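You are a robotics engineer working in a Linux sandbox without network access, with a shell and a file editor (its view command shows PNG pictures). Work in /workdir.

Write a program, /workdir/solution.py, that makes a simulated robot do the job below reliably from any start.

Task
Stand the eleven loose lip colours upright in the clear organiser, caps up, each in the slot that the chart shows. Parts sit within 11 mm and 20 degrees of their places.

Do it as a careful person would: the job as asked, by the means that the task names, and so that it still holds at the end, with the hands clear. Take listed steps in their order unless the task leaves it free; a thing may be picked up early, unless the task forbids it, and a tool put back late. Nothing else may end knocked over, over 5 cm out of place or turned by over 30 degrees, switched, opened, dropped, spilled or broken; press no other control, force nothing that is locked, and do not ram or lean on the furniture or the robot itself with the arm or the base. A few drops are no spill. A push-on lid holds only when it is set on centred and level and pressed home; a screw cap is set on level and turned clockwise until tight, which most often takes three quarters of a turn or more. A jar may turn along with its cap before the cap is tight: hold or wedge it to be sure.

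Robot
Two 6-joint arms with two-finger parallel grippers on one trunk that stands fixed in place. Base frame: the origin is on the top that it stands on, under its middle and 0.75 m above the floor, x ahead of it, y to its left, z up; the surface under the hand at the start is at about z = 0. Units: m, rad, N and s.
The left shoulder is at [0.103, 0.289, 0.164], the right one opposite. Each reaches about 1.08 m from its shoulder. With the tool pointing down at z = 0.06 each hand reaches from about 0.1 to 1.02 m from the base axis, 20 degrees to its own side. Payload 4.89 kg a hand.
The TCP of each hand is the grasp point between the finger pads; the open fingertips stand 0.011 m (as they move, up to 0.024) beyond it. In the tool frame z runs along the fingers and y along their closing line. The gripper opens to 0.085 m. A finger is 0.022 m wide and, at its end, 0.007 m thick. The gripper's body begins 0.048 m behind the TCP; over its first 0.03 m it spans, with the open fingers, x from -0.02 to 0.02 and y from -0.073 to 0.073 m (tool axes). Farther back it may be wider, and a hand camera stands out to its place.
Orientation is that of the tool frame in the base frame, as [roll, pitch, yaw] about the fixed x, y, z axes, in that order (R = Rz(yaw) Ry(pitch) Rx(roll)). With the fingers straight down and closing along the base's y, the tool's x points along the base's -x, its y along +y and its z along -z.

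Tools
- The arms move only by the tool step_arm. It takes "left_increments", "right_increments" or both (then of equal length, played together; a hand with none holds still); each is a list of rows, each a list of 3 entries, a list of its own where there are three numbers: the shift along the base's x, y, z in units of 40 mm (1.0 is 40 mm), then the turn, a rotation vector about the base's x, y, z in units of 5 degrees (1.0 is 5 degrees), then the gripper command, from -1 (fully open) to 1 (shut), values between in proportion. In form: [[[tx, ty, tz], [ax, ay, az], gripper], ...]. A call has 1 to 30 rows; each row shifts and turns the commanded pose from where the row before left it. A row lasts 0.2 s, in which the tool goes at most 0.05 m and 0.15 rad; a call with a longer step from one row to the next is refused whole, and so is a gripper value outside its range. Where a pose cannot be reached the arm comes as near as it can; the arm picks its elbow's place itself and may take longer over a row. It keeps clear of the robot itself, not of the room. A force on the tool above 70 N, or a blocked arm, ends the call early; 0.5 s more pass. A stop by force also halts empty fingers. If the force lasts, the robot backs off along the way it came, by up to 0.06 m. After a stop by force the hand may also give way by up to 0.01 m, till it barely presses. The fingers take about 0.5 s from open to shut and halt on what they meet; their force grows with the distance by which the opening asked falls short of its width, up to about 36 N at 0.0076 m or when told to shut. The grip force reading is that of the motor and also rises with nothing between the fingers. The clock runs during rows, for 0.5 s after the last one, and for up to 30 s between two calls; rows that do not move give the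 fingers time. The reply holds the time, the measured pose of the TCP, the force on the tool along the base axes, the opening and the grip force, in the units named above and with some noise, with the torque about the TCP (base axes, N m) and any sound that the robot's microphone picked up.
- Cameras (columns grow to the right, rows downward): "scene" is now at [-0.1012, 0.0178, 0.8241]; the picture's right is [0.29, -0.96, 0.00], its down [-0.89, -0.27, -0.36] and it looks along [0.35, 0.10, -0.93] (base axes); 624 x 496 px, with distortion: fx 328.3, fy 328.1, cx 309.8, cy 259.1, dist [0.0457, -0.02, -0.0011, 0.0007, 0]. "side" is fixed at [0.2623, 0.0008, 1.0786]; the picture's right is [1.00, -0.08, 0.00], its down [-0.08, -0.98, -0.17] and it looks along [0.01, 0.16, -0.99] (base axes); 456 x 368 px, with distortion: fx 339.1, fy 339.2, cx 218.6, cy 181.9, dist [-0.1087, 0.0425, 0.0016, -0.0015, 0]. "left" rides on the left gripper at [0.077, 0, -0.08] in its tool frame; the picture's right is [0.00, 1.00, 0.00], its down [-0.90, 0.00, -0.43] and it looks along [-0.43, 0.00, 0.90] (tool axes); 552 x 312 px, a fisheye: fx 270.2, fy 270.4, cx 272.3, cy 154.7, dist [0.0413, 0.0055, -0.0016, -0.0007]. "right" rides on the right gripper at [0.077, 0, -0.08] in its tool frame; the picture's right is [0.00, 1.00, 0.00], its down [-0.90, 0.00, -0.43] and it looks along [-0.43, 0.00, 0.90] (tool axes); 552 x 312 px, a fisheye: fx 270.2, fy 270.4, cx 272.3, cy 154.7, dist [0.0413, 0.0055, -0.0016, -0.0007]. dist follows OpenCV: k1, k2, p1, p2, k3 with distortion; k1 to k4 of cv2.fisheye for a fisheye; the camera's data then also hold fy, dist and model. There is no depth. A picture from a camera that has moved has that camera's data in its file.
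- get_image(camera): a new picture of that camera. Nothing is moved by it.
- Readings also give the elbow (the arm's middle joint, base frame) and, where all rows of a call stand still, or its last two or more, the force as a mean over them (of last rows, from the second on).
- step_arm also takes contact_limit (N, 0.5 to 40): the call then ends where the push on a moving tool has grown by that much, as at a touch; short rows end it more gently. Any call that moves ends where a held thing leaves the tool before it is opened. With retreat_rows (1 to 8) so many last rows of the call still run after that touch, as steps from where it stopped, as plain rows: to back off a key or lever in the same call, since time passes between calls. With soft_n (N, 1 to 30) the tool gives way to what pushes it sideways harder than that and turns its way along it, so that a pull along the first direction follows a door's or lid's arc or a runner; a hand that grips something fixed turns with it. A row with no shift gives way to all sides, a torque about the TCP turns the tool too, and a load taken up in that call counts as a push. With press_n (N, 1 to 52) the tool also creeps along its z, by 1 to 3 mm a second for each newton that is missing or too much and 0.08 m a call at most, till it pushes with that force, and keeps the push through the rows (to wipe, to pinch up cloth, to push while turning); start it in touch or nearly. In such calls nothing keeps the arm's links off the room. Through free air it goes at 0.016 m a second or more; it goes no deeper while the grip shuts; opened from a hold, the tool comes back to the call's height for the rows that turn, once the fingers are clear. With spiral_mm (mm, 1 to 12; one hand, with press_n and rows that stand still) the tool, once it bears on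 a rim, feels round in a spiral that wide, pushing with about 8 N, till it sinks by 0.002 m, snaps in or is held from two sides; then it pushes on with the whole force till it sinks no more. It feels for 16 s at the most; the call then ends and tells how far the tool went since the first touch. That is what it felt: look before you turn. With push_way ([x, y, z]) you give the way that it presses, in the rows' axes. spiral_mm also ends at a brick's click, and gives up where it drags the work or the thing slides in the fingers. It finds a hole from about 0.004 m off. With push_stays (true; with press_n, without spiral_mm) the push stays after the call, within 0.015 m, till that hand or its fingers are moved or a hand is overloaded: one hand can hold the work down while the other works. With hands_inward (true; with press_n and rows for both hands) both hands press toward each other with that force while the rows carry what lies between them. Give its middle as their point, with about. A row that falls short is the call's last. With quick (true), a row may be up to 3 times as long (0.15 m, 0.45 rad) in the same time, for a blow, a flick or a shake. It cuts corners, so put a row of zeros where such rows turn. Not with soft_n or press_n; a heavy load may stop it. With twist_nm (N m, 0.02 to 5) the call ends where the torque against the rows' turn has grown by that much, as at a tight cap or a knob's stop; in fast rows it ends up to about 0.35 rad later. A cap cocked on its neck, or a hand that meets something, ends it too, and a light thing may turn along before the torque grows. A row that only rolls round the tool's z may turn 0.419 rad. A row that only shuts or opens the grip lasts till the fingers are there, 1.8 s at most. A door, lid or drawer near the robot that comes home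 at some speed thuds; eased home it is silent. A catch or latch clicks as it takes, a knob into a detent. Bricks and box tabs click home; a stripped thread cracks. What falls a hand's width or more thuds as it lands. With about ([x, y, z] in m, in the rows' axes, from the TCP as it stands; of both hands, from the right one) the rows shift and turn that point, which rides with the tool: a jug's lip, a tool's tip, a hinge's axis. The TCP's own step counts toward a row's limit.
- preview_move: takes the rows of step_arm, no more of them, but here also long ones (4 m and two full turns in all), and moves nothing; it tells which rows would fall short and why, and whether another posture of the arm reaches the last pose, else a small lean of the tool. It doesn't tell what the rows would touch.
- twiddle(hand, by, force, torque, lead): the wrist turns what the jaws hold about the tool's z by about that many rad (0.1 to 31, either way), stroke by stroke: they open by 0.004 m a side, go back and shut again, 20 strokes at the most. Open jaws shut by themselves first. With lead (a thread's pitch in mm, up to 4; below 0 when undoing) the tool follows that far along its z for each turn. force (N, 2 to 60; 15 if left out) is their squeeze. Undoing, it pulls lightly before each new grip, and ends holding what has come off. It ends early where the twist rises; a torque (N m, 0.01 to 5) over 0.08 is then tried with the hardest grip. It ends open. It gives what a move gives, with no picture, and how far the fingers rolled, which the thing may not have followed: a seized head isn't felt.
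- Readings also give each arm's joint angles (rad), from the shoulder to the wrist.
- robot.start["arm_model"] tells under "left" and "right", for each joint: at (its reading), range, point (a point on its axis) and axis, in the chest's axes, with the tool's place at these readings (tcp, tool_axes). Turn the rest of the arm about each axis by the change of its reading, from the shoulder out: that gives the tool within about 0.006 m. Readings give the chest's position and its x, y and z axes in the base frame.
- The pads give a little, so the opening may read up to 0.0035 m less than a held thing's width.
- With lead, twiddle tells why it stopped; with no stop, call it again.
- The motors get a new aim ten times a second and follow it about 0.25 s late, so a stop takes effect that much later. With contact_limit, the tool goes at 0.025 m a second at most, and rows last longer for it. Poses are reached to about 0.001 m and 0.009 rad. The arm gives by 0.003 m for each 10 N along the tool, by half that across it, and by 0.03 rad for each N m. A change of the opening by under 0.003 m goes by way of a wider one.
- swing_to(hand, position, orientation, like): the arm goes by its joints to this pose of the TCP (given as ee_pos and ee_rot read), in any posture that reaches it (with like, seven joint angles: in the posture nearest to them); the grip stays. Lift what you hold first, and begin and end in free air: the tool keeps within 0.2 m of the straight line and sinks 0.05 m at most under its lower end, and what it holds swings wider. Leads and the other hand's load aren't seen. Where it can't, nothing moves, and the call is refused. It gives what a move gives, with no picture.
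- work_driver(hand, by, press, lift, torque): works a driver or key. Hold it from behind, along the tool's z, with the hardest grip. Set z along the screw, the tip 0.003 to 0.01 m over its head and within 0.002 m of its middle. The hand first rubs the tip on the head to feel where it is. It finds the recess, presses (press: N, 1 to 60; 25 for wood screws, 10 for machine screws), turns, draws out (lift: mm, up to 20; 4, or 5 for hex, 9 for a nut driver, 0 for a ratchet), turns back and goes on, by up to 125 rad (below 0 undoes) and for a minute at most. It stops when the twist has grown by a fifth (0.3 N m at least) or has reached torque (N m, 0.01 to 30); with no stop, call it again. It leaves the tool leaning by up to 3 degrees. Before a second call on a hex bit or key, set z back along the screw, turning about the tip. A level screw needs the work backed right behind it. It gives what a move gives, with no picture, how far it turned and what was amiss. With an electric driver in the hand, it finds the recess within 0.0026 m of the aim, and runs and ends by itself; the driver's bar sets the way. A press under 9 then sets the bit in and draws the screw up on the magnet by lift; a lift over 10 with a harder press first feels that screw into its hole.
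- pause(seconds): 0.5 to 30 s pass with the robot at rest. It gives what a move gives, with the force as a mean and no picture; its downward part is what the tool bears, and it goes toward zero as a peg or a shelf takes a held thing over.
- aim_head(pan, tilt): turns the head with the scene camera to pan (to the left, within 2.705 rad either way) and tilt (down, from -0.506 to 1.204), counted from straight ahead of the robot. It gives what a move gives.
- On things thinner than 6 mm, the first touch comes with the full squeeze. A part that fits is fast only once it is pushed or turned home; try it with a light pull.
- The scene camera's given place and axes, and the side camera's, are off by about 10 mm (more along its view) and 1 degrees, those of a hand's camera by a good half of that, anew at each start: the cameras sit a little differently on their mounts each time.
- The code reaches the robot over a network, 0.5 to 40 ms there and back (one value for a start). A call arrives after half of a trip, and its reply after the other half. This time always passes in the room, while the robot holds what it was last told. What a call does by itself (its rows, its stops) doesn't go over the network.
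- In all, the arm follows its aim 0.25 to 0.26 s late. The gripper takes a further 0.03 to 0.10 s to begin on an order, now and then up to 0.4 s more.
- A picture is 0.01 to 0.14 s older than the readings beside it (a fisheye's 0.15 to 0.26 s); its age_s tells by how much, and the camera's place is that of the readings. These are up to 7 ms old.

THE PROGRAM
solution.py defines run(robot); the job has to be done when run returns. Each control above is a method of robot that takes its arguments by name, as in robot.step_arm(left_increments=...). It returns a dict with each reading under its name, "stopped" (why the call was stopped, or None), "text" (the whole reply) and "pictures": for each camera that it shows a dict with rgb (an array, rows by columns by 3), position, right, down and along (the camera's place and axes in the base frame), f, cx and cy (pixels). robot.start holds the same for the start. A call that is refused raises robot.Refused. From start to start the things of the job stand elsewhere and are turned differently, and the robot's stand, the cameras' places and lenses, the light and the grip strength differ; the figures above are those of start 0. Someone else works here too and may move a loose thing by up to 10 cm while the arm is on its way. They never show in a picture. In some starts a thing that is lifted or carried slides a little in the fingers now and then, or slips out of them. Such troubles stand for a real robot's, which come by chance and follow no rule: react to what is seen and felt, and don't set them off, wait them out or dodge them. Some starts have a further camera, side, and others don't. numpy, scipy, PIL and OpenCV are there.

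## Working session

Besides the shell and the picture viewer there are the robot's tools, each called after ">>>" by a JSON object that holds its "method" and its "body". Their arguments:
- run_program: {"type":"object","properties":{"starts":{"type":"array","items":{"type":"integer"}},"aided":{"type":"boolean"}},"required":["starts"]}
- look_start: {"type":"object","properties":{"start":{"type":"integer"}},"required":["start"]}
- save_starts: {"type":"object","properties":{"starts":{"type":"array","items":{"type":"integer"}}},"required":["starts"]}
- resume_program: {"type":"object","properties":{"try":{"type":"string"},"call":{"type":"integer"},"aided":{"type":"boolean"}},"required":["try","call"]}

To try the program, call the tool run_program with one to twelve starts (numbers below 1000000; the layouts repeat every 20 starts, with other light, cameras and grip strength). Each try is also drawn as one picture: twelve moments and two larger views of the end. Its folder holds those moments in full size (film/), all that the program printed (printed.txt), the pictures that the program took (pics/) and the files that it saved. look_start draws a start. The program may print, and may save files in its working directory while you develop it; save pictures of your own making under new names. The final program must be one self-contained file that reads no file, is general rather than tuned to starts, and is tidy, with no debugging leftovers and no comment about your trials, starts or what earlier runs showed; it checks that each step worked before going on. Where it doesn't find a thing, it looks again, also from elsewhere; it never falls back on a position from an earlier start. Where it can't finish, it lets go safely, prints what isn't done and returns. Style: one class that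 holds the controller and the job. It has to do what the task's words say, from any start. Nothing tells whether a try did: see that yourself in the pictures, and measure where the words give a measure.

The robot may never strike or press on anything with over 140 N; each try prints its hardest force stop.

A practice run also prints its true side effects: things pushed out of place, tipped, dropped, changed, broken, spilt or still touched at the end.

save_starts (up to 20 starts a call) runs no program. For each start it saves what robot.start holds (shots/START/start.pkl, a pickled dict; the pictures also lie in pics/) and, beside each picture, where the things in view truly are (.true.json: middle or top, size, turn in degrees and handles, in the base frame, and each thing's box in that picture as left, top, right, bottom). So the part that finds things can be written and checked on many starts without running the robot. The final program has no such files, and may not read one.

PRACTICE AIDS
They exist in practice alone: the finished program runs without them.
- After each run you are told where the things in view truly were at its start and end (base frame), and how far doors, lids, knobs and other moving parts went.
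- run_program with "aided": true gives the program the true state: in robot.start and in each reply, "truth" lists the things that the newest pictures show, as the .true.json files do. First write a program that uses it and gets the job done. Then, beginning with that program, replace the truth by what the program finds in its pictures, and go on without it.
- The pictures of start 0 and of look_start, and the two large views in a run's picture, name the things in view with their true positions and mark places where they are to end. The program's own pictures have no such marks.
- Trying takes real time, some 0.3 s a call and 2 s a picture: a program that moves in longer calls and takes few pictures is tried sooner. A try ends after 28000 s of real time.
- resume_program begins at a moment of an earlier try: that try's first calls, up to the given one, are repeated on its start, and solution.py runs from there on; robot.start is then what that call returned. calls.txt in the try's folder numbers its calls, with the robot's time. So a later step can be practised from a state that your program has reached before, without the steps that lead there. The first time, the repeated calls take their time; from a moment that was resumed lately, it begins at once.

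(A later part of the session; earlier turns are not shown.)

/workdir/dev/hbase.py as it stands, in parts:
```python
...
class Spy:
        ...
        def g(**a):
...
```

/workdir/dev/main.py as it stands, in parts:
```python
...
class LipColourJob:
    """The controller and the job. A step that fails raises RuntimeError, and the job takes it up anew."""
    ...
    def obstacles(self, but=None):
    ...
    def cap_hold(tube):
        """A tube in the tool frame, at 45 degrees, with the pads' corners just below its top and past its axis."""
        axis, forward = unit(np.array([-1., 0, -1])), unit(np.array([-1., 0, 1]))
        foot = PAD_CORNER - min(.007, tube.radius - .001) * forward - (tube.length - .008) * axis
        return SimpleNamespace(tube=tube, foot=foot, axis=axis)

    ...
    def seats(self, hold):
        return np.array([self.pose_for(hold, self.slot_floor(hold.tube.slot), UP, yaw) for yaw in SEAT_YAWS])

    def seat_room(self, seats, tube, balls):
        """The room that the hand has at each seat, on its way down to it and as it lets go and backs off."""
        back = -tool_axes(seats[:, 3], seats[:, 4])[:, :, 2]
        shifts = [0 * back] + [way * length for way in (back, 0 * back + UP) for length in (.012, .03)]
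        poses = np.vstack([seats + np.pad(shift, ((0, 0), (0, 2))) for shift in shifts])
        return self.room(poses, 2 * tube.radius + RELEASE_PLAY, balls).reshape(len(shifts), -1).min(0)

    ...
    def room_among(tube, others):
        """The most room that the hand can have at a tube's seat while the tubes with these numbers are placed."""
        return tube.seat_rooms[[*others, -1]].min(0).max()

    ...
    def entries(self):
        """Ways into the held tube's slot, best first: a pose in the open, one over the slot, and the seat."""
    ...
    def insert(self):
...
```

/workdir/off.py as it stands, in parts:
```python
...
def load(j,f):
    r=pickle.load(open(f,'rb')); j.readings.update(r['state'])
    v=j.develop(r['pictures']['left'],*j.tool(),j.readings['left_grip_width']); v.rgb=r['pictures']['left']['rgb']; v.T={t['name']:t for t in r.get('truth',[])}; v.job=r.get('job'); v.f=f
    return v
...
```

```bash
cd /workdir && cat lg.sh lg2.sh; ls runs/026; cat dev/hbase.py dev/hrun.py dev/hdrop.py
```

```text
#!/bin/bash
grep -v '^   preview' runs/$1/log.txt | grep -v ' look \|hold before\| take \|took False' | cut -c1-210 | sed 's/stopped in row/row/; s/(left hand): the force on the tool changed by as much as was asked.*/touch/; s/array//g; s/  */ /g; s/, /,/g'
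#!/bin/bash
grep 'INDUCED\|REV\|TROUBLE\|ROLL\|ROOM\|ORGANISER\|found\|wall\|Error' runs/$1/log.txt | cut -c1-5,18-200 | sed 's/array//g; s/  */ /g; s/, /,/g; s/ gloss//; s/ lipstick//; s/ and white//; s/ pink//; s/\[ /[/g; s/0\./\./g; s/ \]/]/g; s/the //g; s/TROUBLE/!/' | awk '{k=$0; sub(/^ *[0-9]+/,"",k); if(!(k in s) || k ~ /!/) print; s[k]=1}'

# ======================= DEBUG HARNESS =======================
import pickle, time
TRUE={'red and white lipstick':('red and white lipstick',30),'black lipstick':('black lipstick',28),'yellow gloss':('yellow lip gloss',58),'pale pink gloss':('blush pink lip gloss',60),'lilac gloss':('lilac lip gloss',72),'grey gloss':('grey lip gloss',44),'rose gloss':('rose lip gloss',70),'mauve gloss':('spare mauve lip gloss',73),'coral gloss':('coral lip gloss',69),'nude gloss':('slim nude lip gloss',84),'cherry gloss':('spare cherry lip gloss',73)}
def true_rod(T,name):
    n,bl=TRUE[name]; t=T.get(n)
    if t is None: return None
    w=T.get(n+' wand') or T.get(n+' cap'); c=np.array(t['centre']); tl=np.radians(t['tilt'])
    if abs(t['tilt']-90)<=1.5:
        u=heading(t['yaw']-90.)
        if w is not None: d=unit((np.array(w['centre'])-c)*[1,1,0]); u=u if u@d>.99 else d
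    elif t['tilt']<=1: u=UP
    elif w is not None:
        d=unit(np.array(w['centre'])-c); u=unit(d*[1,1,0])*np.sin(tl)+UP*np.cos(tl)
    else: u=heading(t['yaw']-90.)*np.sin(tl)+UP*np.cos(tl)
    return c-u*bl/2e3,u
class Spy:
    def __init__(s,robot): s.r=robot; s.start=robot.start; s.Refused=robot.Refused; s.T={}; s.fresh={}; s.last=None; s.log=open('log.txt','w',buffering=1); s.np=0; s.n=0
    def __getattr__(s,k):
        f=getattr(s.r,k)
        def g(**a):
            r=f(**a); s.last=r; s.n+=1
            if k=='get_image':
                s.fresh={t['name']:t for t in r.get('truth',[])}; s.T.update(s.fresh)
            if k=='preview_move':
                s.np+=1
                if 'short' in r['text']: print('   preview',r['text'][:150],file=s.log)
            elif r.get('stopped') or 'heard' in r['text'] or 'short by' in r['text']: print('   stop',s.n,r['left_ee_pos'],r['left_contact_force'],(r.get('stopped') or '')[:110],[l for l in r['text'].split('\n') if 'heard' in l or 'short by' in l],file=s.log)
            return r
        return g
class Debug(LipColourJob):
    def __init__(s,robot):
        super().__init__(Spy(robot)); s.n=0; s.tag='x'; s.t0=time.time()
    def say(s,*a): print('%4d %6.1f %4.0f'%(s.robot.n,s.readings['clock'],time.time()-s.t0),*a,file=s.robot.log)
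    def look(s,slack=1):
        v=super().look(slack); s.n+=1; import sys
        who=next(n for n in (sys._getframe(i).f_code.co_name for i in (1,2,3)) if n not in('look_at','<listcomp>'))
        r=dict(s.robot.last); r['state']={k:x for k,x in s.readings.items() if k not in('pictures','text','truth','arm_model')}
        r['job']=dict(mount=s.mount,organiser=s.organiser,chart=s.chart,tint=s.desk_tint,tubes={t.name:(t.foot,t.axis,t.placed,t.slot) for t in s.tubes},held=s.held and (s.held.tube.name,s.held.foot,s.held.axis))
        pickle.dump(r,open(f'{s.n:03d}_{s.tag}_{who}.pkl','wb')); s.say('look',s.n,who,np.round(s.pose(),3).tolist()); return v
    def fit_rim(s,views,first):
        r=super().fit_rim(views,first); first and s.say('organiser %.2f'%r[0],np.round(r[1],4),np.round(r[2][:3]*1e3,1),np.round(np.degrees(r[2][3:]),2)); return r
    def find_chart(s,view):
        r=super().find_chart(view); s.say('chart %.2f'%r[0],np.round(r[1],4),s.robot.T.get('lip colour chart',{}).get('centre')); return r
import traceback
class GiveUp(Exception): pass
def err(job,tube,foot=None,axis=None):
    x=job.robot.fresh.get(TRUE[tube.name][0])
    if x is None: return 'no truth'
    if foot is None: foot,axis=tube.foot,tube.axis
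    c=np.array(x['centre']); s='true %s t%d'%(np.round((c-np.r_[job.organiser[:2],0])*1e3).astype(int).tolist(),x['tilt'])
    if foot is None: return 'missing; '+s
    return s+' err %s'%np.round((foot+axis*TRUE[tube.name][1]/2e3-c)*1e3,1).tolist()
class Run(Debug):
    nrev=0; troubles=0; MOST=12
    def inspect(s,tube):
        s.tag=tube.name.split()[0]
        try: return super().inspect(tube)
        finally: s.say('inspect',tube.name,None if tube.foot is None else (np.round(tube.foot,3),np.round(tube.axis,2)),err(s,tube))
    def take(s,tube,poses):
        s.say('take',tube.name,len(poses)); r=super().take(tube,poses)
        s.say('  took',r,np.round(s.pose(),3).tolist(),'w %.4f'%s.readings['left_grip_width']); return r
    def lay_down(s):
        super().lay_down(); s.say('  laid',np.round(s.pose(),3).tolist())
    def lower_into_slot(s):
        try: super().lower_into_slot()
        finally:
            if s.held:
                f,a=s.held_place(); s.say('  lowered',np.round(s.pose(),3).tolist(),'foot off',np.round((f-s.slot_floor(s.held.tube.slot))*1e3,1),'axis',np.round(a,3),'F',s.readings['left_contact_force'])
    def check_hold(s,*a):
        s.say('  hold',err(s,s.held.tube,*s.held_place())); return super().check_hold(*a)
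    def check_slot(s,view,tube):
        s.say('  placed',tube.name,err(s,tube)); return super().check_slot(view,tube)
    def follow_organiser(s,views):
        o=s.organiser; r=super().follow_organiser(views)
        if r: s.say('ORGANISER',np.round(s.organiser-o,4))
        return r
    def measure_seats(s):
        super().measure_seats()
        for t in s.tubes:
            tr=true_rod(s.robot.T,t.name); s.say('   ',t.name,t.slot,None if t.foot is None or tr is None else np.round((t.foot-tr[0])*1e3,1))
    def search(s,*a):
        if s.missing(): s.say('search',[t.name for t in s.missing()]); s.tag='search'
        m=s.missing(); super().search(*a); s.robot.fresh=s.robot.T
        for t in m: s.say('  found',t.name,'PLACED' if t.placed else '',err(s,t))
    def review(s,doubted=None,*a):
        s.nrev+=1; tag,s.tag=s.tag,'rev%02d'%s.nrev; s.say('review',s.nrev,doubted and doubted.name,*a)
        was={t.name:(t.placed,t.foot is None) for t in s.tubes}
        try: return super().review(doubted,*a)
        finally:
            s.tag=tag; s.robot.fresh=s.robot.T
            for t in s.tubes:
                x=s.robot.T.get(TRUE[t.name][0]); P,M=was[t.name]
                if M or t is doubted or P!=t.placed or (not t.placed and t.foot is not None and not s.is_on_desk(t)) or (t.placed and x and x['tilt']>8):
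                    s.say('  REV',t.name,'PLACED' if t.placed else 'lost' if t.foot is None else 'desk' if s.is_on_desk(t) else 'off',err(s,t))
    def route(s,goal,then=()):
        r=super().route(goal,then)
        if not r: s.say('   no route',np.round(goal,3).tolist())
        return r
    def make_room(s,tube):
        s.say('MAKE ROOM',tube.name); super().make_room(tube)
    def roll_clear(s,tube):
        s.say('ROLL',tube.name,np.round(tube.foot,3),np.round(tube.axis,2)); super().roll_clear(tube); s.say('  rolled',np.round(tube.foot,3),np.round(s.pose(),3).tolist())
    def put_away(s,tube):
        pickle.dump({k:v for k,v in s.__dict__.items() if k not in('robot','readings')},open('state_%d.pk'%s.robot.n,'wb'))
        super().put_away(tube)
    def attempt(s,step,*a):
        def logged():
            try: step(*a)
            except Exception as e:
                s.say('TROUBLE',e if isinstance(e,(RuntimeError,GiveUp)) else traceback.format_exc()); s.troubles+=1
                if s.troubles>s.MOST: raise GiveUp()
                raise
        return super().attempt(logged)
def finish(j):
    import io,contextlib
    out=io.StringIO()
    try:
        with contextlib.redirect_stdout(out): j.run()
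    except Exception: j.say(traceback.format_exc()); print(traceback.format_exc()[-300:])
    print(out.getvalue().strip().split('\n')[-1]); j.say('end; previews',j.robot.np); print('troubles',j.troubles,'clock',j.readings['clock'],'real',round(time.time()-j.t0))
def run(robot): finish(Run(robot))
import random,zlib
class Drop(Run):
    MOST=22; CAP=.3; BODY=.2
    def __init__(s,robot):
        super().__init__(robot); s.rng=random.Random(zlib.crc32(robot.start["pictures"]["left"]["rgb"].tobytes())); s.plan=None; s.done=set()
    def spill(s,rows,k):
        t=s.held.tube; s.plan=None; s.say('INDUCED',t.name,k,len(rows))
        s.opening['left']=2*t.radius+.008; g=s.grip_command('left')
        rows=rows[:k]+[[r[0],r[1],g] for r in rows[k:k+2]]+[[[0,0,0],[0,0,0],g]]*2
        s.play(rows)
    def move(s,path,step=BRISK,hand='left'):
        if s.plan and s.held:
            rows=s.rows(path,step,7,hand)
            if s.plan=='route' and step==BRISK: return s.spill(rows,max(len(rows)-s.rng.randint(1,6),0))
            if s.plan=='gate' and step==CAREFUL: return s.spill(rows,s.rng.randint(0,len(rows)))
            if s.plan=='body':
                P=s.subdivide([s.pose()]+list(path),step,7); d=np.linalg.norm((P[:,:3]-s.on_rim(0,3))[:,:2],axis=1)
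                if d.min()<.1: return s.spill(rows,int(np.clip(d.argmin()+s.rng.randint(-3,1),0,len(rows))))
        super().move(path,step,hand)
    def feel(s,point,step):
        if s.plan=='low' and s.held:
            s.spill([[[0,0,-.05],[0,0,0],s.grip_command('left')]]*8,s.rng.randint(0,7))
        return super().feel(point,step)
    def insert(s):
        n=s.held.tube.name
        if n not in s.done:
            s.done.add(n)
            if s.rng.random()<s.CAP: s.plan=s.rng.choice(['route','route','gate','gate','low'])
        try: super().insert()
        finally: s.plan=None
    def lay_down(s):
        n=s.held.tube.name+'b'
        if n not in s.done:
            s.done.add(n)
            if s.rng.random()<s.BODY: s.plan='body'
            elif n[:4] in('nude','lila') and s.rng.random()<.4:
                t=s.held.tube; c,a=s.rng.choice([((-.014,0),90),((-.014,0),90),((.04,.093),180)])
                for h in np.arange(.005,.15,.01):
                    p=s.lying_pose(s.held,np.r_[s.organiser[:2]+c,t.radius+h]-heading(a)*t.length/2,heading(a))
                    if s.room([p],2*t.radius+.01,s.obstacles(),s.held)[0]>.002:
                        if s.travel(p): s.say('wall',h); s.spill([],0)
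                        break
        try: super().lay_down()
        finally: s.plan=None
def run(robot): finish(Drop(robot))ls: cannot access 'runs/026': No such file or directory
```

```bash
cd /workdir && sed -n 443,975p dev/main.py
```

```text
    def look(self, slack=1):
        """Let the arm settle and take a picture with the left hand's camera."""
        self.readings.update(self.robot.pause(seconds=.5))
        picture = self.robot.get_image(camera="left")["pictures"]["left"]
        return self.develop(picture, *self.tool(), self.readings["left_grip_width"], slack)

    def develop(self, picture, place, axes, opening, slack=1):
        logs = np.log(cv2.GaussianBlur(picture["rgb"].astype(np.float32), (0, 0), .6) + 8)
        view = SimpleNamespace(
            origin=np.array(picture["position"]), tool=(place, axes), opening=opening, grey=logs.mean(2), slack=slack,
            axes=Rotation.from_matrix(np.array([picture[k] for k in ("right", "down", "along")]).T).as_matrix(),
            focal=np.array([picture["f"], picture["fy"]]), centre=np.array([picture["cx"], picture["cy"]]),
            distortion=np.array(picture["dist"], float))
        self.mask_fingers(view)
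        tone = view.raw = logs @ TONES.T
        if self.desk_tint is None:
            self.desk_tint = np.median(tone[:150, 100:-100, 1:].reshape(-1, 2), 0)
        desk = view.valid * np.exp(-(((tone[..., 1:] - self.desk_tint) / .08) ** 2).sum(2))
        level = np.median(view.grey[desk >= min(.4, desk.max())])
        desk = desk * np.exp(-((view.grey - level - .15) / .5) ** 2)
        sums = cv2.resize(np.dstack([tone * desk[..., None], desk]).astype(np.float32), None, fx=.125, fy=.125,
                          interpolation=cv2.INTER_AREA)
        sums = cv2.GaussianBlur(sums, (0, 0), 3) + .01 * np.r_[level, self.desk_tint, 1]
        view.tone = (tone - cv2.resize(sums[..., :3] / sums[..., 3:], tone.shape[1::-1])).astype(np.float32)
        return view

    def mask_fingers(self, view):
        view.valid = np.ones(view.grey.shape, np.float32)
        lattice = np.array(list(product((0, .5, 1), repeat=3)))
        for low, high in self.hand_boxes(view.opening)[:7]:
            self.hide(view, view.tool[0] + (low + lattice * (high - low)) @ view.tool[1].T)
        view.valid = cv2.erode(view.valid, np.ones((5, 5)))

    def hide(self, view, points):
        cv2.fillConvexPoly(view.valid, cv2.convexHull(self.project(view, points).astype(np.int32)), 0)

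    def eye(self, view, mount=None):
        mount = self.mount if mount is None else mount
        return view.origin + view.axes @ mount[:3], view.axes @ Rotation.from_rotvec(mount[3:]).as_matrix()

    def project(self, view, points, mount=None):
        origin, axes = self.eye(view, mount)
        local = (points - origin) @ axes
        radius = np.hypot(local[..., 0], local[..., 1]) + 1e-12
        angle = np.arctan2(radius, local[..., 2])
        bent = angle * np.polyval(np.r_[view.distortion[::-1], 1], angle * angle)
        return local[..., :2] * (bent / radius)[..., None] * view.focal + view.centre

    def rays(self, view, pixels):
        flat = cv2.fisheye.undistortPoints(((pixels - view.centre) / view.focal)[None], np.eye(3), view.distortion)
        return unit(np.insert(flat[0], 2, 1, 1) @ self.eye(view)[1].T)

    @staticmethod
    def viewpoint(target, yaw, tilt, distance):
        """The pose that shows a point just ahead of the fingers."""
        return np.r_[target - tool_axes(yaw, tilt) @ (CAMERA + distance * SIGHT), yaw, tilt]

    def look_at(self, target, yaw, tilt, distance, slack=1):
        """Look at a point, from farther off where there is no room; None if the arm cannot get there."""
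        for further in (0, .03, .07):
            pose = self.viewpoint(target, yaw, tilt, distance + further)
            if self.room([pose], self.finger_gap(), self.obstacles(), self.held, self.headroom)[0] > .005:
                return self.look(slack) if self.travel(pose) else None
        return None

    # ------------------------------------------------------------------ the organiser and the chart

    def find_panel(self, views, drawing, lead, step, height, lean, xs, ys, yaws):
        """Find a leaning panel by its bright lines. The drawing has a layer for the level lines and one for
        the rising lines, and begins `lead` pixels below the base line. Gives a score and x, y, yaw, rise."""
        slack, sideways = int(.012 / np.sin(np.radians(lean)) / step), int((ys[1] - ys[0]) / 2 / step)
        across = (np.arange(drawing.shape[1] + 2 * sideways) - sideways - (drawing.shape[1] - 1) / 2) * step
        along = (np.arange(drawing.shape[0] + 2 * slack) - slack - lead) * step
        best = (-np.inf, None)
        for yaw, x in product(yaws, xs):
            left = heading(yaw + 90)
            rising = heading(yaw) * np.cos(np.radians(lean)) + UP * np.sin(np.radians(lean))
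            origin = np.array([x, np.mean(ys), height])
            points = origin + across[None, :, None] * left + along[:, None, None] * rising
            total = weight = 0
            for view in views:
                pixels = self.project(view, points)
                grey, valid = sample(view.grey, pixels), sample(view.valid, pixels)[..., None]
                smooth = cv2.blur(grey, (7, 1)), cv2.blur(grey, (1, 7))
                ridges = np.dstack([layer - np.maximum(np.roll(layer, 2, axis), np.roll(layer, -2, axis))
                                    for axis, layer in enumerate(smooth)])
                total, weight = total + valid * np.clip(ridges / .05, 0, 1), weight + valid
            scores = cv2.matchTemplate(total / np.maximum(weight, 1), drawing, cv2.TM_CCORR)
            i, j = np.unravel_index(scores.argmax(), scores.shape)
            if scores[i, j] > best[0]:
                found = origin + (j - sideways) * step * left + (i - slack) * step * rising
                best = scores[i, j], np.array([found[0], found[1], yaw, found[2] - height])
        return best

    @staticmethod
    def line_drawing(level, rising, inside):
        """Lines count for a panel inside its outline, and against it where they run on outside."""
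        lines = np.dstack([level, rising]) * np.where(inside, 1, -.5)[..., None]
        return (lines / lines[lines > 0].sum()).astype(np.float32)

    def find_rim(self, views, xs, ys, yaws):
        step, lean = .0015, np.degrees(np.arctan(RIM_RISE))
        column, row = np.meshgrid(np.arange(-73, 74) * step / PITCH[1],
                                  np.arange(-24, 42) * step * np.cos(np.radians(lean)) / PITCH[0])
        drawing = self.line_drawing(*[np.exp(-((k - np.round(k)) / .05) ** 2) for k in (row, column)],
                                    (np.abs(column) < 3.15) & (row > -.15))
        return self.find_panel(views, drawing, 24, step, FRONT_RIM, lean, xs, ys, yaws)

    def find_rim_near(self, view, guess, reach):
        return self.find_rim([view], guess[0] + np.arange(-reach, reach + 1e-6, .008),
                             (guess[1] - reach, guess[1] + reach), guess[2] + np.arange(-4.5, 5, 1.5))[1]

    def rim_points(self, organiser, ahead=0):
        """Points on the walls' tops round the two free rows, each moved `ahead` along its wall."""
        spots = np.array([.25, .5, .75]) + ahead
        grid = [(i, j + k) for i, j, k in product(range(3), range(6), spots)]
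        grid += [(i + k, j) for i, j, k in product(range(2), range(7), spots)]
        return self.on_rim(*np.array(grid).T, organiser)

    def rim_profiles(self, view, organiser, mount, reach):
        """The brightness across the expected walls, in quarter pixels, and how sharply it bends."""
        pixels = self.project(view, self.rim_points(organiser), mount)
        along = unit(self.project(view, self.rim_points(organiser, .01), mount) - pixels)
        normal = along[:, ::-1] * [1, -1]
        patch = (pixels[:, None, None] + np.arange(-reach - 3, reach + 3.01, .25)[:, None, None] * normal[:, None, None]
                 + np.arange(-2, 3)[:, None] * along[:, None, None])
        grey = map_coordinates(view.grey, [patch[..., 1], patch[..., 0]], order=3, mode="nearest").mean(2)
        return pixels, normal, grey, grey[:, 12:-12] - (grey[:, 4:-20] + grey[:, 20:-4]) / 2

    def rim_marks(self, view, organiser, mount, reach):
        """Where the bright walls truly cross the picture near the expected points."""
        pixels, normal, grey, bend = self.rim_profiles(view, organiser, mount, reach)
        ridge = grey[:, 12:-12] - np.maximum(grey[:, :-24], grey[:, 24:])
        best = np.where(ridge > ridge.max(1, keepdims=True) / 2, bend, -9).argmax(1)
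        found = (ridge.max(1) > .025) & (best > 0) & (best < 8 * reach) & (sample(view.valid, pixels[None])[0] > .99)
        return pixels + (best / 4 - reach)[:, None] * normal, normal, found

    def best_columns(self, views, organiser, mount):
        """The grid also fits when it is whole columns off: take the shift that has walls all over."""
        choices = [np.r_[self.on_rim(0, column, organiser)[:2], organiser[2:]] for column in range(1, 6)]
        walls = [np.mean([np.minimum(np.abs(self.rim_profiles(view, choice, mount, 1)[3]).max(1), .04)
                          for view in views]) for choice in choices]
        return max(walls) / .04, choices[np.argmax(walls)]

    def fit_rim(self, views, first):
        """Fit the organiser's pose to the walls seen; the first time also its columns and the camera's mount.
        Gives the share of the marks that agree, the pose and the mount."""
        marks = [self.rim_marks(view, self.find_rim_near(view, self.organiser, .016), self.mount, 4) for view in views]

        def errors(x):
            points = self.rim_points(np.r_[x[:3], 0])
            return np.concatenate([((self.project(view, points, x[3:]) - pixels) * normal).sum(1)[found]
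                                   for view, (pixels, normal, found) in zip(views, marks)]
                                  + [(x[3:] - self.mount) / (.02 if first else 1e-6)])

        x = np.r_[self.organiser[:3], self.mount]
        for loss, reach in (("soft_l1", 4), ("soft_l1", 3), ("cauchy", 2), ("cauchy", 2), ("cauchy", 2)):
            x = least_squares(errors, x, loss=loss, f_scale=.4, x_scale=[1, 1, 500, 1, 1, 1, 5, 5, 5]).x
            if first:
                x[:3] = self.best_columns(views, np.r_[x[:3], 0], x[3:])[1][:3]
            marks = [self.rim_marks(view, np.r_[x[:3], 0], x[3:], reach) for view in views]
        agreeing = (np.abs(errors(x)[:-6]) < .8).sum() / sum(len(found) for _, _, found in marks)
        return agreeing, np.r_[x[:3], 0], x[3:]

    def follow_organiser(self, views):
        """Take note where the organiser has plainly been shifted a little, and tell whether it has."""
        fitted = self.fit_rim(views, first=False)[1]
        shift = np.linalg.norm(self.rim_points(fitted) - self.rim_points(self.organiser), axis=1).max()
        before, after = [np.mean([self.rim_marks(view, organiser, self.mount, 1)[2] for view in views])
                         for organiser in (self.organiser, fitted)]
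        if not (.003 < shift < .016 and after > 1.3 * before + .08):
            return False
        self.organiser = fitted
        for tube in self.tubes:
            if tube.placed:
                tube.foot = self.slot_floor(tube.slot)
        return True

    def locate_organiser(self, views):
        score, self.organiser = self.find_rim(views, np.arange(.2, .46, .012), (-.35, .15), np.arange(-12, 13, 3))
        if score < .12:
            raise RuntimeError("the organiser was not found")
        for swing in (0, 12, -12):
            above = self.look_at(self.on_rim(1.2, 3), swing, -5, .26)
            if above is None:
                continue
            self.organiser = self.find_rim_near(above, self.organiser, .04) * [1, 1, 1, 0]
            close = [self.look_at(self.on_rim(1.2, 3), yaw + swing, tilt, .21)
                     for yaw, tilt in ((-50, 28), (0, 42), (50, 28))]
            close = [above] + [view for view in close if view]
            agreeing, organiser, mount = self.fit_rim(close, first=True)
            if len(close) > 2 and agreeing > .6 and self.best_columns(close, organiser, mount)[0] > .91:
                self.organiser, self.mount = organiser, mount
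                return above
        raise RuntimeError("the organiser's slots could not be measured")

    def find_chart(self, view):
        step = .002
        column, height = np.meshgrid(np.arange(-85, 86) * step / CHART_CELL, np.arange(25, 185) * step)
        inside = (np.abs(column) < 2.5) & np.any([(height > low) & (height < high) for low, high in CHART_ROWS], 0)
        drawing = self.line_drawing(0 * column, np.exp(-((column - np.round(column)) / .04) ** 2), inside)
        x, y = self.organiser[:2]
        return self.find_panel([view], drawing, -25, step, 0, CHART_LEAN, x + np.arange(.1, .18, .005),
                               (y - .05, y + .35), np.arange(-10, 11, 2))

    def chart_slots(self, view, chart):
        """Give each tube the cell whose drawing is most like it; tells the worst misfit and the slots."""
        x, y, yaw, rise = chart
        rising = heading(yaw) * np.cos(np.radians(CHART_LEAN)) + UP * np.sin(np.radians(CHART_LEAN))
        across, heights = np.meshgrid([-.018, -.015, -.002, 0, .002, .015, .018], CHART_HEIGHTS)
        slots, drawn = list(product(range(2), range(6))), []
        for row, column in slots:
            pixels = self.project(view, [x, y, rise] + (CHART_ROWS[row][0] + heights)[..., None] * rising
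                                  + ((2.5 - column) * CHART_CELL + across)[..., None] * heading(yaw + 90))
            tone = sample(view.raw, pixels)
            tone = tone[:, 2:5].mean(1) - np.median(tone[:, [0, 1, 5, 6]], 1)
            drawn.append(tone.reshape(2, -1, 3).mean(1).ravel() + 1 - sample(view.valid, pixels).min())
        weights = np.tile([.5, 1, 1], 2)
        misfits = cdist(weights * ([DRAWINGS[tube.name] for tube in self.tubes] + [[0] * 6]), weights * drawn)
        tubes, cells = linear_sum_assignment(misfits ** 2)
        return misfits[tubes, cells].max(), [slots[cell] for cell in cells]

    def read_chart(self):
        for ahead, left, tilt in ((0, .16, 48), (0, .1, 54), (-.02, .22, 54), (-.03, .14, 42)):
            if not self.travel(np.r_[self.organiser[:2] + [ahead, left], .33, 0, tilt]):
                continue
            view = self.look()
            found = self.find_chart(view)[1]
            charts = [found + np.r_[cells * CHART_CELL * heading(found[2] + 90), 0] for cells in (0, 1, -1)]
            (misfit, slots), chart = min(((self.chart_slots(view, chart), chart) for chart in charts),
                                         key=lambda entry: entry[0][0])
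            if misfit < .28:
                self.chart = chart
                for tube, slot in zip(self.tubes, slots):
                    tube.slot = slot
                return
        raise RuntimeError("the chart could not be read")

    # ------------------------------------------------------------------ finding tubes

    def probe(self, view, tube, feet, axes):
        """For places of a tube: a function that reads the picture at points along, across and on top of it,
< truncated lines 243-286 >
...here(valid.min((2, 3)) > .99, 1.5 * there / (there + .5), .5) @ weights / weights.sum()
        return (np.exp(logs / (total + 1e-9)) * (.5 + .5 * np.minimum(ends, 1)),
                np.clip((seen - .45) / .45, 0, 1) * np.clip((sideways - .15) / .35, 0, 1) * (.2 / distance) ** 2)

    def rate(self, views, tube, feet, axes, gap=.001):
        """How well a tube at each of these places explains the pictures, and how much they show of it."""
        scores, weights = np.array([self.match(view, tube, feet, axes, gap) for view in views]).transpose(1, 0, 2)
        return (scores * weights).sum(0) / np.maximum(weights.sum(0), .3), weights.sum(0)

    def refine(self, views, tube, foot, axis, shifts, swings=(), steps=(.002, .001, .0005, .00025)):
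        """Climb to the best match by shifting the tube, and swinging its ends, along the directions given."""
        moves = np.array(list(product((0, -1, 1), repeat=len(shifts) + len(swings))), float)
        moves = np.vstack([moves, np.outer([2, -2, 4, -4], np.eye(moves.shape[1])[0])])
        shift, swing = moves[:, :len(shifts)] @ shifts, moves[:, len(shifts):] @ np.reshape(swings, (-1, 3))
        half = tube.length / 2
        for step in steps:
            for _ in range(8):
                axes = unit(half * axis + step * swing)
                feet = foot + half * (axis - axes) + step * shift
                scores, shown = self.rate(views, tube, feet, axes, max(.001, 1.2 * step))
                foot, axis = feet[scores.argmax()], axes[scores.argmax()]
                if scores.argmax() == 0:
                    break
        return SimpleNamespace(score=scores.max(), shown=shown[scores.argmax()], foot=foot, axis=axis,
                               middle=foot + half * axis)

    def refine_on_desk(self, views, tube, foot, axis, **options):
        if axis[2] > .5:
            return self.refine(views, tube, foot * [1, 1, 0], UP, LEVEL, **options)
        side = np.cross(UP, axis)
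        return self.refine(views, tube, np.r_[foot[:2], tube.radius], axis, [axis, side], [side], **options)

    def seam_strength(self, view, tube, sighting):
        """How plainly a line crosses the tube where the seam under its cap should be."""
        read = self.probe(view, tube, sighting.foot[None], sighting.axis[None])[0]
        across = tube.radius * np.linspace(-.6, .6, 7)
        along = tube.seam + np.arange(-.004, .0041, .0005)[None, :, None]
        grey = read(along, across, np.sqrt(tube.radius ** 2 - across ** 2))[0][0, :, :, 0].mean(1)
        return np.abs(grey[3:-3] - (grey[:-6] + grey[6:]) / 2).max()

    def on_open_desk(self, points):
        """Whether points are on the part of the desk where loose tubes can be."""
        ahead, left = (points[:, :2] - self.organiser[:2]).T
        from_base = np.hypot(points[:, 0] - self.base[0], np.abs(points[:, 1]) - self.base[1])
        return ((ahead > -.38) & (ahead < .14) & (np.abs(left - .02) < .4) & (from_base > .11)
                & ((ahead < 0) | (np.abs(left) > 3 * PITCH[1])))

    @staticmethod
    def is_on_desk(tube):
        return min(tube.foot[2], abs(tube.axis[2])) < 1e-6

    def sightings(self, views, tube):
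        """The places, lying or standing, where the pictures may show a tube; the best comes first."""
        rough = [] if tube.foot is None else [(tube.foot, tube.axis)]
        low, high, _, *key = tube.bands[tube.key_band]
        for view in views:
            like = np.max([likeness(view.tone, key * np.array([1, rich, rich]), 1) for rich in (1, 1.4)], 0)
            like = cv2.GaussianBlur((like * view.valid).astype(np.float32), (0, 0), 2.5)
            turns, along = np.array(list(product(range(0, 360, 6), np.arange(low + .002, high, .005)))).T
            peaks = np.argwhere((like == cv2.dilate(like, np.ones((15, 15)))) & (like > .15))
            if not len(peaks):
                continue
            origin, rays = self.eye(view)[0], self.rays(view, peaks[np.argsort(-like[tuple(peaks.T)]), ::-1])
            rays = rays[rays[:, 2] < -.3]
            drops = -rays / rays[:, 2:]
            for drop in drops[self.on_open_desk(origin + drops * (origin[2] - .02))][:12]:
                lying = origin + drop * (origin[2] - tube.radius) - along[:, None] * heading(turns)
                standing = (origin + drop * (origin[2] - np.arange(low, high + .004, .003)[:, None])) * [1, 1, 0]
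                for feet, axes in ((lying, heading(turns)), (standing, np.tile(UP, (len(standing), 1)))):
                    best = self.rate([view], tube, feet, axes, .0025)[0].argmax()
                    rough.append((feet[best], axes[best]))
        found = []
        if rough:
            feet, axes = np.array(rough).transpose(1, 0, 2)
            scores = self.rate(views, tube, feet, axes, .0025)[0] * self.on_open_desk(feet + axes * tube.length / 2)
            while len(found) < 8 and scores.max() > .06:
                foot, axis = feet[scores.argmax()], axes[scores.argmax()]
                found.append(self.refine_on_desk(views, tube, foot, axis, steps=(.002, .001)))
                for foot, axis in ((foot, axis), (found[-1].foot, found[-1].axis)):
                    scores[(np.linalg.norm(feet - foot, axis=1) < .015) & (axes @ axis > .96)] = 0
        return sorted(found, key=lambda sighting: -sighting.score)

    def unobstructed(self, view):
        """The picture without the fingers and the organiser."""
        view = copy(view)
        self.mask_fingers(view)
        balls = [self.organiser_balls()] + [self.balls_of(tube) for tube in self.tubes if tube.placed]
        self.hide(view, np.vstack(balls)[:, :3])
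        return view

    @staticmethod
    def overlap(tube, place, other, other_place):
        """Whether two tubes would mostly fill the same space."""
        lines = [where.foot + np.linspace(which.radius, which.length - which.radius, 20)[:, None] * where.axis
                 for which, where in ((tube, place), (other, other_place))]
        apart = cdist(*lines)
        return min(np.median(apart.min(0)), np.median(apart.min(1))) < .6 * (tube.radius + other.radius)

    def follow(self, views, tube):
        """Take note where a tube on the desk has plainly shifted a little; tells whether it is still about."""
        score, shown = self.rate(views, tube, tube.foot[None], tube.axis[None])
        if shown[0] < .4 or not self.is_on_desk(tube):
            return True
        seen = self.refine_on_desk(views, tube, tube.foot, tube.axis, steps=(.002, .001))
        if seen.score > max(.35, 1.5 * score[0]):
            tube.foot, tube.axis = seen.foot, seen.axis
        return seen.score > .25

    def identify(self, views, least, doubted=None):
        """Find the missing tubes in these pictures, those that are no longer where they were, and one in doubt."""
        views = [self.unobstructed(view) for view in views]
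        loose = [tube for tube in self.tubes if not tube.placed]
        sought = [tube for tube in loose if tube.foot is None or tube is doubted or not self.follow(views, tube)]
        known = [tube for tube in loose if not any(tube is other for other in sought)]
        places, best = [], {}
        for row, tube in enumerate(sought):
            for seen in self.sightings(views, tube):
                ruled_out = any(np.linalg.norm(seen.middle - middle) < .015 for middle in tube.ruled_out)
                taken = any(self.overlap(tube, seen, other, other) for other in known)
                if taken or seen.score < least + .2 * ruled_out:
                    continue
                column = next((k for k, place in enumerate(places) if self.overlap(tube, seen, *place)), len(places))
                if column == len(places):
                    places.append((tube, seen))
                best.setdefault((row, column), seen)
        scores = np.zeros((len(sought), len(places)))
        for cell, seen in best.items():
            scores[cell] = seen.score
        if doubted:
            doubted.foot = None
        for cell in zip(*linear_sum_assignment(-scores)):
            if cell in best:
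                sought[cell[0]].foot, sought[cell[0]].axis = best[cell].foot, best[cell].axis

    def missing(self):
        return [tube for tube in self.tubes if tube.foot is None and tube.failures < MOST_FAILURES]

    def search(self, views=()):
        """Look over the desk and the organiser, likeliest places first, until no tube is missing."""
        views, reviewed = list(views), False
        spots = sorted((np.r_[self.organiser[:2] + spot, 0] for spot in SEARCH_SPOTS),
                       key=lambda spot: np.linalg.norm(spot - self.tool()[0]))
        spots = [tube.last_seen * [1, 1, 0] for tube in self.missing() if tube.last_seen is not None] + spots
        if self.is_near_organiser([self.tool()[0]], .08) and self.tool()[0][2] < .17:
            self.slide(((.17 - self.tool()[0][2]) * UP, CAREFUL))
        self.headroom = HIGH_HEADROOM
        try:
            for spot in spots:
                if self.missing() and not reviewed and self.is_near_organiser([spot], .04):
                    reviewed = self.attempt(self.review)
                view = self.missing() and (self.look_at(spot, 0, -15, .27) or self.look_at(spot, 0, -35, .3))
                if view:
                    views.append(view)
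                    self.identify(views, .3)
            if self.missing():
                self.attempt(self.review, None, .28)
            if self.missing():
                self.identify(views, .22)
            for tube in self.missing():
                tube.ruled_out = []
        finally:
            self.headroom = LOW_HEADROOM

    # ------------------------------------------------------------------ looking over the organiser

    def unhidden(self, views, tube, point):
        """The pictures without the placed tubes that stand between the camera and a point."""
        views = [copy(view) for view in views]
        for view in views:
            view.valid = view.valid.copy()
            for other in self.tubes:
                if other.placed and other is not tube:
                    own, theirs = np.linalg.norm(([point, other.foot] - view.origin)[:, :2], axis=1)
                    if theirs < own:
                        self.hide(view, self.balls_of(other)[:, :3])
        return views

    def refine_freely(self, views, tube, foot, axis):
        """The best match near a place. Its score is marked down where the pictures show little of it."""
        side = unit(np.cross(axis, [.6, .5, .62]))
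        sides = [side, np.cross(axis, side)]
        seen = self.refine(self.unhidden(views, tube, foot + axis * tube.length / 2), tube, foot, axis,
                           [axis] + sides, sides, steps=(.002, .001))
        seen.score *= seen.shown / (seen.shown + .4)
        return seen

    @staticmethod
    def lowest_point(tube, feet, axes):
        rise = axes[..., 2]
        return feet[..., 2] + np.minimum(rise * tube.length, 0) - tube.radius * np.sqrt(np.maximum(1 - rise ** 2, 0))

    def can_rest(self, tube, feet, axes, slack):
        """Whether a tube could be at these places: borne by something, and not inside anything."""
        balls = np.vstack([self.organiser_balls()] + [self.balls_of(other) for other in self.tubes
                                                      if other is not tube and other.foot is not None])
        spine = feet[:, None] + axes[:, None] * np.linspace(tube.radius, tube.length - tube.radius, 12)[:, None]
        apart, nearest = cKDTree(balls[:, :3]).query(spine)
        touching = (apart - balls[nearest, 3]).min(1) < tube.radius + slack
        low = self.lowest_point(tube, feet, axes)
        return ((apart.min(1) > tube.radius - slack) & (low > -slack) & (touching | (low < SLOT_FLOORS[1] + slack))
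                & (self.rim_grid(spine)[0].max(1) < 5))

    def colour_volume(self, views, band, grid):
        """How well the pictures, taken together, show the tone of a band at each point of a grid."""
        total, count = np.log(.1), 1
        for view in views:
            like = cv2.GaussianBlur(likeness(view.tone, band[3:], view.slack).astype(np.float32), (0, 0), 2.5)
            pixels = self.project(view, grid.reshape(len(grid), -1, 3))
            valid = sample(view.valid, pixels)
            total, count = total + valid * np.log(sample(like, pixels) + .05), count + valid
        return (total / count).reshape(grid.shape[:3])

    def places_by_colour(self, views, tube):
        """Places round the organiser, pointing any way, at which a tube's bands would have their tones."""
        step, corner = .003, np.r_[self.organiser[:2] + [-.1, -.17], 0]
        grid = corner + step * np.moveaxis(np.mgrid[:76, :114, :40], 0, -1)
        volumes = [self.colour_volume(views, band, grid) for band in tube.bands]
        key = volumes[tube.key_band]
        peaks = key == maximum_filter(key, 3)
        peaks = grid[peaks][np.argsort(-key[peaks])[:600]]
        balls = self.obstacles(but=tube)
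        peaks = peaks[(cdist(peaks, balls[:, :3]) > balls[:, 3]).all(1)][:120]
        rise = np.linspace(1, -1, 500)[:, None]
        axes = heading(137.508 * np.arange(500)) * np.sqrt(1 - rise ** 2) + rise * UP
        along = np.arange(tube.bands[tube.key_band, 0] + .003, tube.bands[tube.key_band, 1], .006)
        feet = (peaks[:, None, None] - along[:, None, None] * axes).reshape(-1, 3)
        axes = np.resize(axes, feet.shape)
        scores = -9. * (self.lowest_point(tube, feet, axes) < -.005)
        for volume, (low, high, *_) in zip(volumes, tube.bands):
            spine = feet[:, None] + axes[:, None] * np.linspace(low + .002, high - .002, 6)[:, None]
            shown = map_coordinates(volume, ((spine - corner) / step).T, order=0, cval=-2)
            scores += np.sqrt(high - low) * shown.mean(0)
        best = np.argsort(-scores)[:15000]
        best = best[self.can_rest(tube, feet[best], axes[best], .005)][:3000]
        return feet[best], axes[best]

    def sightings_round_organiser(self, views, tube):
        """The places in, on or beside the organiser where the pictures may show a tube; the best comes first."""
        feet, axes = self.places_by_colour(views, tube)
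        rough = [] if tube.foot is None else [(tube.foot, tube.axis)]
        scores = self.rate(views, tube, feet, axes, .0025)[0] if len(feet) else np.zeros(1)
        while len(rough) < 8 and scores.max() > .03:
            foot, axis = feet[scores.argmax()], axes[scores.argmax()]
            rough.append((foot, axis))
            scores[(np.linalg.norm(feet - foot, axis=1) < .015) & (axes @ axis > .94)] = 0
        filled = [other.slot for other in self.tubes if other.placed and other is not tube]
        floors = np.array([self.slot_floor(slot) for slot in product(range(2), range(6)) if slot not in filled])
        scores = self.rate(views, tube, floors, 0 * floors + UP, .0025)[0]
```

```bash
cd /workdir && ls runs | tail -30; ls runs | wc -l
```

```text
022_start15
022_start17
022_start18
023_start19
023_start21
023_start25
023_start31
023_start32
023_start33
023_start34
023_start35
024_start33
025_start100
025_start101
025_start102
025_start103
025_start104
025_start105
025_start106
025_start107
025_start108
025_start109
025_start110
025_start111
026_start19
026_start33
026_start36
026_start37
026_start38
026_start39
88
```

```bash
cd /workdir && ./lg2.sh 026_start33; echo ------; ./lg2.sh 026_start37
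```

```text
 100 ! pale is not where it was
 104 found pale true [-106,-42,9] t90 err [-2.0,-4.0,.0]
 133 INDUCED pale 4 5
 135 ! pale left fingers
 160 REV pale off true [23,40,40] t47 err [-2.0,-.1,.5]
 160 found pale true [23,40,40] t47 err [-2.0,-.1,.5]
 184 REV pale off true [23,40,40] t47 err [-1.5,-.0,-.1]
 263 INDUCED mauve 2 4
 265 ! mauve left fingers
 290 REV mauve desk true [-33,35,8] t90 err [-.7,-.1,-.5]
 290 found mauve true [-33,35,8] t90 err [-.7,-.1,-.5]
 314 REV mauve desk true [-33,35,8] t90 err [-.5,-.2,-.5]
 413 INDUCED nude 18 22
 415 ! nude left fingers
 420 found nude true [59,144,7] t90 err [-18.0,-1.3,-.5]
 424 MAKE ROOM nude
 446 ROLL nude [.354 -.022 .006] [1. .02 .]
 447 ! fingers have no room at nude
 480 INDUCED grey 5 8
 482 ! grey left fingers
 507 REV grey PLACED true [39,-40,30] t0 err [-.1,.6,.0]
 507 found grey PLACED true [39,-40,30] t0 err [-.1,.6,.0]
 517 INDUCED lilac 5 17
 519 ! lilac left fingers
 523 found lilac true [-81,-64,8] t89 err [.5,.0,1.0]
 554 INDUCED lilac 0 8
 556 ! lilac left fingers
 581 REV lilac off true [42,-64,44] t0 err [14.4,7.3,18.5]
 581 found lilac true [42,-64,44] t0 err [14.4,7.3,18.5]
 605 REV lilac PLACED true [42,-64,44] t0 err [-2.9,-1.5,.0]
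 694 ! there is no way to slot of pale
 709 ! there is no way to slot of pale
 724 ! there is no way to slot of pale
------
 116 ! left arm did not get where it was sent
 133 INDUCED black 1 4
 135 ! black left fingers
 160 REV black desk true [-16,65,14] t0 err [-.3,.5,.0]
 160 found black true [-16,65,14] t0 err [-.3,.5,.0]
 184 REV black desk true [-16,65,14] t0 err [-.6,.7,.0]
 221 INDUCED mauve 20 22
 223 ! mauve left fingers
 248 REV mauve desk true [-50,-8,8] t90 err [-.6,.4,-.5]
 248 found mauve true [-50,-8,8] t90 err [-.6,.4,-.5]
 276 ! mauve left fingers
 281 found mauve true [-13,183,8] t90 err [-.4,-1.8,-.5]
 390 INDUCED grey 5 5
 392 ! grey left fingers
 417 REV grey PLACED true [39,-37,30] t0 err [-.3,-1.4,.0]
 417 found grey PLACED true [39,-37,30] t0 err [-.3,-1.4,.0]
 484 INDUCED coral 18 24
 486 ! coral left fingers
 511 REV coral desk true [40,108,7] t90 err [-1.0,.8,.0]
 511 found coral true [40,108,7] t90 err [-1.0,.8,.0]
 535 REV coral desk true [40,108,7] t90 err [-1.3,1.0,.0]
 582 wall .09499999999999999
 582 INDUCED nude 0 0
 584 ! nude left fingers
 609 REV nude desk true [-39,-18,7] t90 err [-.2,.4,-.5]
 609 found nude true [-39,-18,7] t90 err [-.2,.4,-.5]
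 664 INDUCED pale 2 5
 666 ! pale left fingers
 691 REV pale desk true [-26,67,9] t90 err [-.1,-1.2,.0]
 691 found pale true [-26,67,9] t90 err [-.1,-1.2,.0]
 715 REV pale desk true [-26,67,9] t90 err [-1.0,-1.5,.0]
 763 ! lilac left fingers
 768 found lilac true [-29,17,8] t89 err [.4,-.5,1.0]
 792 REV lilac desk true [-29,17,8] t89 err [.3,-1.0,1.0]
 832 MAKE ROOM black
 832 ROLL black [.373 .039 .01] [-.03 1. .]
 843 ROLL black [.388 .041 .01] [-.01 1. .]
 854 ROLL black [.393 .041 .01] [-.04 1. .]
 855 ! fingers have no room at black
 859 ROLL black [.393 .042 .01] [-.04 1. .]
 860 ! fingers have no room at black
 864 ROLL black [.392 .041 .01] [-.02 1. .]
 865 ! fingers have no room at black
```

```bash
cd /workdir && ./lg.sh 026_start33 | grep -v '^ stop' | awk '/TROUBLE.*pale|inspect pale|placed|no route|laid|TROUBLE/' | tail -70 | cut -c1-170; ls runs/026_start33/state_*
```

```text
 67 121.8 288 placed red and white lipstick true [14,-66,18] t0 err [-0.7,0.3,0.0]
 96 157.7 363 placed black lipstick true [12,64,17] t0 err [0.1,1.0,0.0]
 100 163.2 372 inspect pale pink gloss None missing; true [-106,-42,9] t90
 100 163.2 372 TROUBLE the pale pink gloss is not where it was
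 108 172.5 391 inspect pale pink gloss (([ 0.26 ,-0.211,0.009]),([-0.99,0.16,0. ])) true [-106,-42,9] t90 err [0.0,0.5,0.0]
 120 191.6 428 laid [0.362,0.024,0.057,-105.114,19.824]
 124 200.2 447 inspect pale pink gloss (([ 0.352,-0.016,0.009]),([0.24,0.97,0. ])) true [23,181,9] t90 err [0.3,-2.5,0.0]
 135 214.9 480 TROUBLE the pale pink gloss left the fingers
 184 272.0 612 inspect pale pink gloss (([ 0.335,-0.126,0.02 ]),([0.74,0.02,0.67])) true [23,40,40] t47 err [-1.5,-0.0,-0.1]
 197 309.8 659 laid [0.365,0.047,0.062,75.206,-19.882]
 212 333.3 684 laid [0.317,0.075,0.056,-105.172,-0.0]
 235 366.9 726 placed rose gloss true [40,-12,43] t0 err [-1.3,-1.2,0.0]
 250 389.6 755 laid [0.317,0.074,0.055,-104.885,-0.286]
 265 413.6 786 TROUBLE the mauve gloss left the fingers
 326 505.7 935 laid [0.33,0.115,0.056,-105.286,-0.0]
 349 540.2 993 placed mauve gloss true [39,14,45] t0 err [-0.5,-1.0,-0.5]
 364 563.0 1032 laid [0.317,0.078,0.055,-105.172,-0.115]
 388 598.0 1086 placed coral gloss true [37,39,42] t0 err [1.2,0.1,0.5]
 403 620.8 1124 laid [0.317,0.075,0.056,-104.771,0.115]
 415 640.7 1153 TROUBLE the nude gloss left the fingers
 429 665.4 1193 inspect pale pink gloss (([ 0.351,-0.014,0.009]),([0.24,0.97,0. ])) true [21,182,9] t90 err [1.4,-2.2,0.0]
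 442 687.8 1222 laid [0.36,0.074,0.055,-105.114,-0.286]
 447 694.5 1235 TROUBLE the fingers have no room at the nude gloss
 462 717.5 1268 laid [0.315,0.125,0.058,-105.0,-0.0]
 482 745.2 1308 TROUBLE the grey gloss left the fingers
 519 795.3 1381 TROUBLE the lilac gloss left the fingers
 538 820.2 1414 laid [0.317,0.125,0.055,-105.114,-0.115]
 556 849.1 1457 TROUBLE the lilac gloss left the fingers
 620 943.9 1601 laid [0.315,0.122,0.056,-105.114,0.286]
 645 979.3 1653 placed yellow gloss true [13,11,32] t2 err [-0.4,1.7,0.0]
 660 1000.3 1684 laid [0.316,0.124,0.056,-105.286,-0.172]
 685 1035.2 1733 placed cherry gloss true [13,-40,40] t0 err [0.0,0.4,-0.5]
 689 1041.8 1742 inspect pale pink gloss (([0.35 ,0.034,0.009]),([0.25,0.97,0. ])) true [22,231,9] t90 err [-0.0,-2.9,0.0]
 694 1047.2 1748 TROUBLE there is no way to the slot of the pale pink gloss
 700 1055.8 1759 laid [0.329,0.062,0.055,75.206,-45.034]
 704 1059.0 1765 inspect pale pink gloss (([ 0.309,-0.016,0.009]),([0.23,0.97,0. ])) true [-19,180,9] t90 err [-1.3,-2.2,0.0]
 709 1064.7 1771 TROUBLE there is no way to the slot of the pale pink gloss
 715 1073.5 1783 laid [0.371,0.112,0.058,75.321,-44.92]
 719 1076.8 1790 inspect pale pink gloss (([0.353,0.033,0.009]),([0.24,0.97,0. ])) true [24,230,9] t90 err [0.7,-3.0,0.0]
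 724 1082.3 1795 TROUBLE there is no way to the slot of the pale pink gloss
 730 1091.2 1807 laid [0.323,0.064,0.059,75.321,-45.206]
 747 1123.7 1847 laid [0.273,0.065,0.054,-124.996,-54.316]
 773 1161.3 1895 placed nude gloss true [38,65,50] t0 err [0.0,0.3,0.0]
runs/026_start33/state_100.pk
runs/026_start33/state_135.pk
runs/026_start33/state_197.pk
runs/026_start33/state_235.pk
runs/026_start33/state_265.pk
runs/026_start33/state_326.pk
runs/026_start33/state_349.pk
runs/026_start33/state_36.pk
runs/026_start33/state_388.pk
runs/026_start33/state_415.pk
runs/026_start33/state_447.pk
runs/026_start33/state_482.pk
runs/026_start33/state_507.pk
runs/026_start33/state_519.pk
runs/026_start33/state_556.pk
runs/026_start33/state_605.pk
runs/026_start33/state_645.pk
runs/026_start33/state_67.pk
runs/026_start33/state_685.pk
runs/026_start33/state_700.pk
runs/026_start33/state_715.pk
runs/026_start33/state_730.pk
runs/026_start33/state_96.pk
```

```bash
cd /workdir && ./lg.sh 026_start33 | sed -n '/^ 685/,/^ 700/p' | cut -c1-200; grep -n "preview" runs/026_start33/log.txt | tail -12 | cut -c1-200; ls tmp/*.py | tail -60 | tr '\n' ' '
```

```text
 685 1035.2 1733 placed cherry gloss true [13,-40,40] t0 err [0.0,0.4,-0.5]
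 689 1041.8 1742 inspect pale pink gloss (([0.35 ,0.034,0.009]),([0.25,0.97,0. ])) true [22,231,9] t90 err [-0.0,-2.9,0.0]
 694 1047.2 1748 took True [0.371,0.113,0.026,75.206,-44.92] w 0.0177
 694 1047.2 1748 TROUBLE there is no way to the slot of the pale pink gloss
 stop 698 [0.3301,0.0637,0.0256] [0.0,-0.3,-0.3] row 5 touch
 700 1055.8 1759 laid [0.329,0.062,0.055,75.206,-45.034]
376: 799 1194.1 1940 end; previews 151
tmp/a1.py tmp/a10.py tmp/a11.py tmp/a12.py tmp/a13.py tmp/a2.py tmp/a3.py tmp/a4.py tmp/a5.py tmp/a6.py tmp/a7.py tmp/a8.py tmp/a9.py tmp/b1.py tmp/b2.py tmp/c1.py tmp/c2.py tmp/d1.py tmp/d2.py tmp/d3.py tmp/d4.py tmp/e.py tmp/e1.py tmp/e2.py tmp/e3.py tmp/e4.py tmp/e5.py tmp/f1.py tmp/fr.py tmp/g1.py tmp/g2.py tmp/g3.py tmp/g4.py tmp/g5.py tmp/g6.py tmp/g7.py tmp/g8.py tmp/h1.py tmp/h2.py tmp/h3.py tmp/main_before_job.py tmp/resume.py 
```

```bash
cd /workdir && cat > tmp/s33.py <<'E'
import sys,pickle,glob; sys.path.insert(0,'/workdir/dev')
import numpy as np
from main import *
st=pickle.load(open('runs/026_start33/state_685.pk','rb'))
j=LipColourJob.__new__(LipColourJob); j.__dict__.update(st)
np.set_printoptions(linewidth=200,precision=1,suppress=True)
t=[t for t in j.tubes if 'pale' in t.name][0]
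placed={k for k,o in enumerate(j.tubes) if o.placed}
print([(o.name,o.placed,o.failures) for o in j.tubes])
print(j.organiser, j.room_among(t,placed))
print(t.seat_rooms[[*placed,-1]].min(0)*1e3)
j.held=j.cap_hold(t)
balls=j.obstacles(); seats=j.seats(j.held)
print(j.seat_room(seats,t,balls)*1e3)
print([(g[3],r) for g,o,s,r in j.entries()])
E
python tmp/s33.py
```

```text
[('red and white lipstick', True, 0), ('black lipstick', True, 0), ('yellow gloss', True, 0), ('pale pink gloss', False, 2), ('lilac gloss', True, 2), ('grey gloss', True, 1), ('rose gloss', True, 0), ('mauve gloss', True, 1), ('coral gloss', True, 0), ('nude gloss', False, 2), ('cherry gloss', True, 0)]
[ 0.3 -0.2  0.5  0. ] -0.000915798949857132
[ -3.   -0.9  -2.3  -3.8  -4.6  -4.8  -3.6  -4.5  -5.5  -5.5  -5.2  -5.8  -5.8  -4.7  -6.2  -7.9  -9.1  -9.4  -9.7 -10.2 -10.8 -11.7 -12.7 -13.9 -12.8 -11.6 -12.2 -13.  -12.1 -11.3  -9.1 -13.2 -15. ]
[ -3.   -0.9  -2.3  -3.8  -4.6  -4.8  -3.6  -4.5  -5.5  -5.5  -5.2  -5.8  -5.8  -4.7  -6.2  -7.9  -9.1  -9.4  -9.7 -10.2 -10.8 -11.7 -12.7 -13.9 -12.8 -11.6 -12.2 -13.  -12.1 -11.3  -9.1 -13.2 -15. ]
[(np.float64(-75.0), np.float64(-0.000915798949857132))]
```

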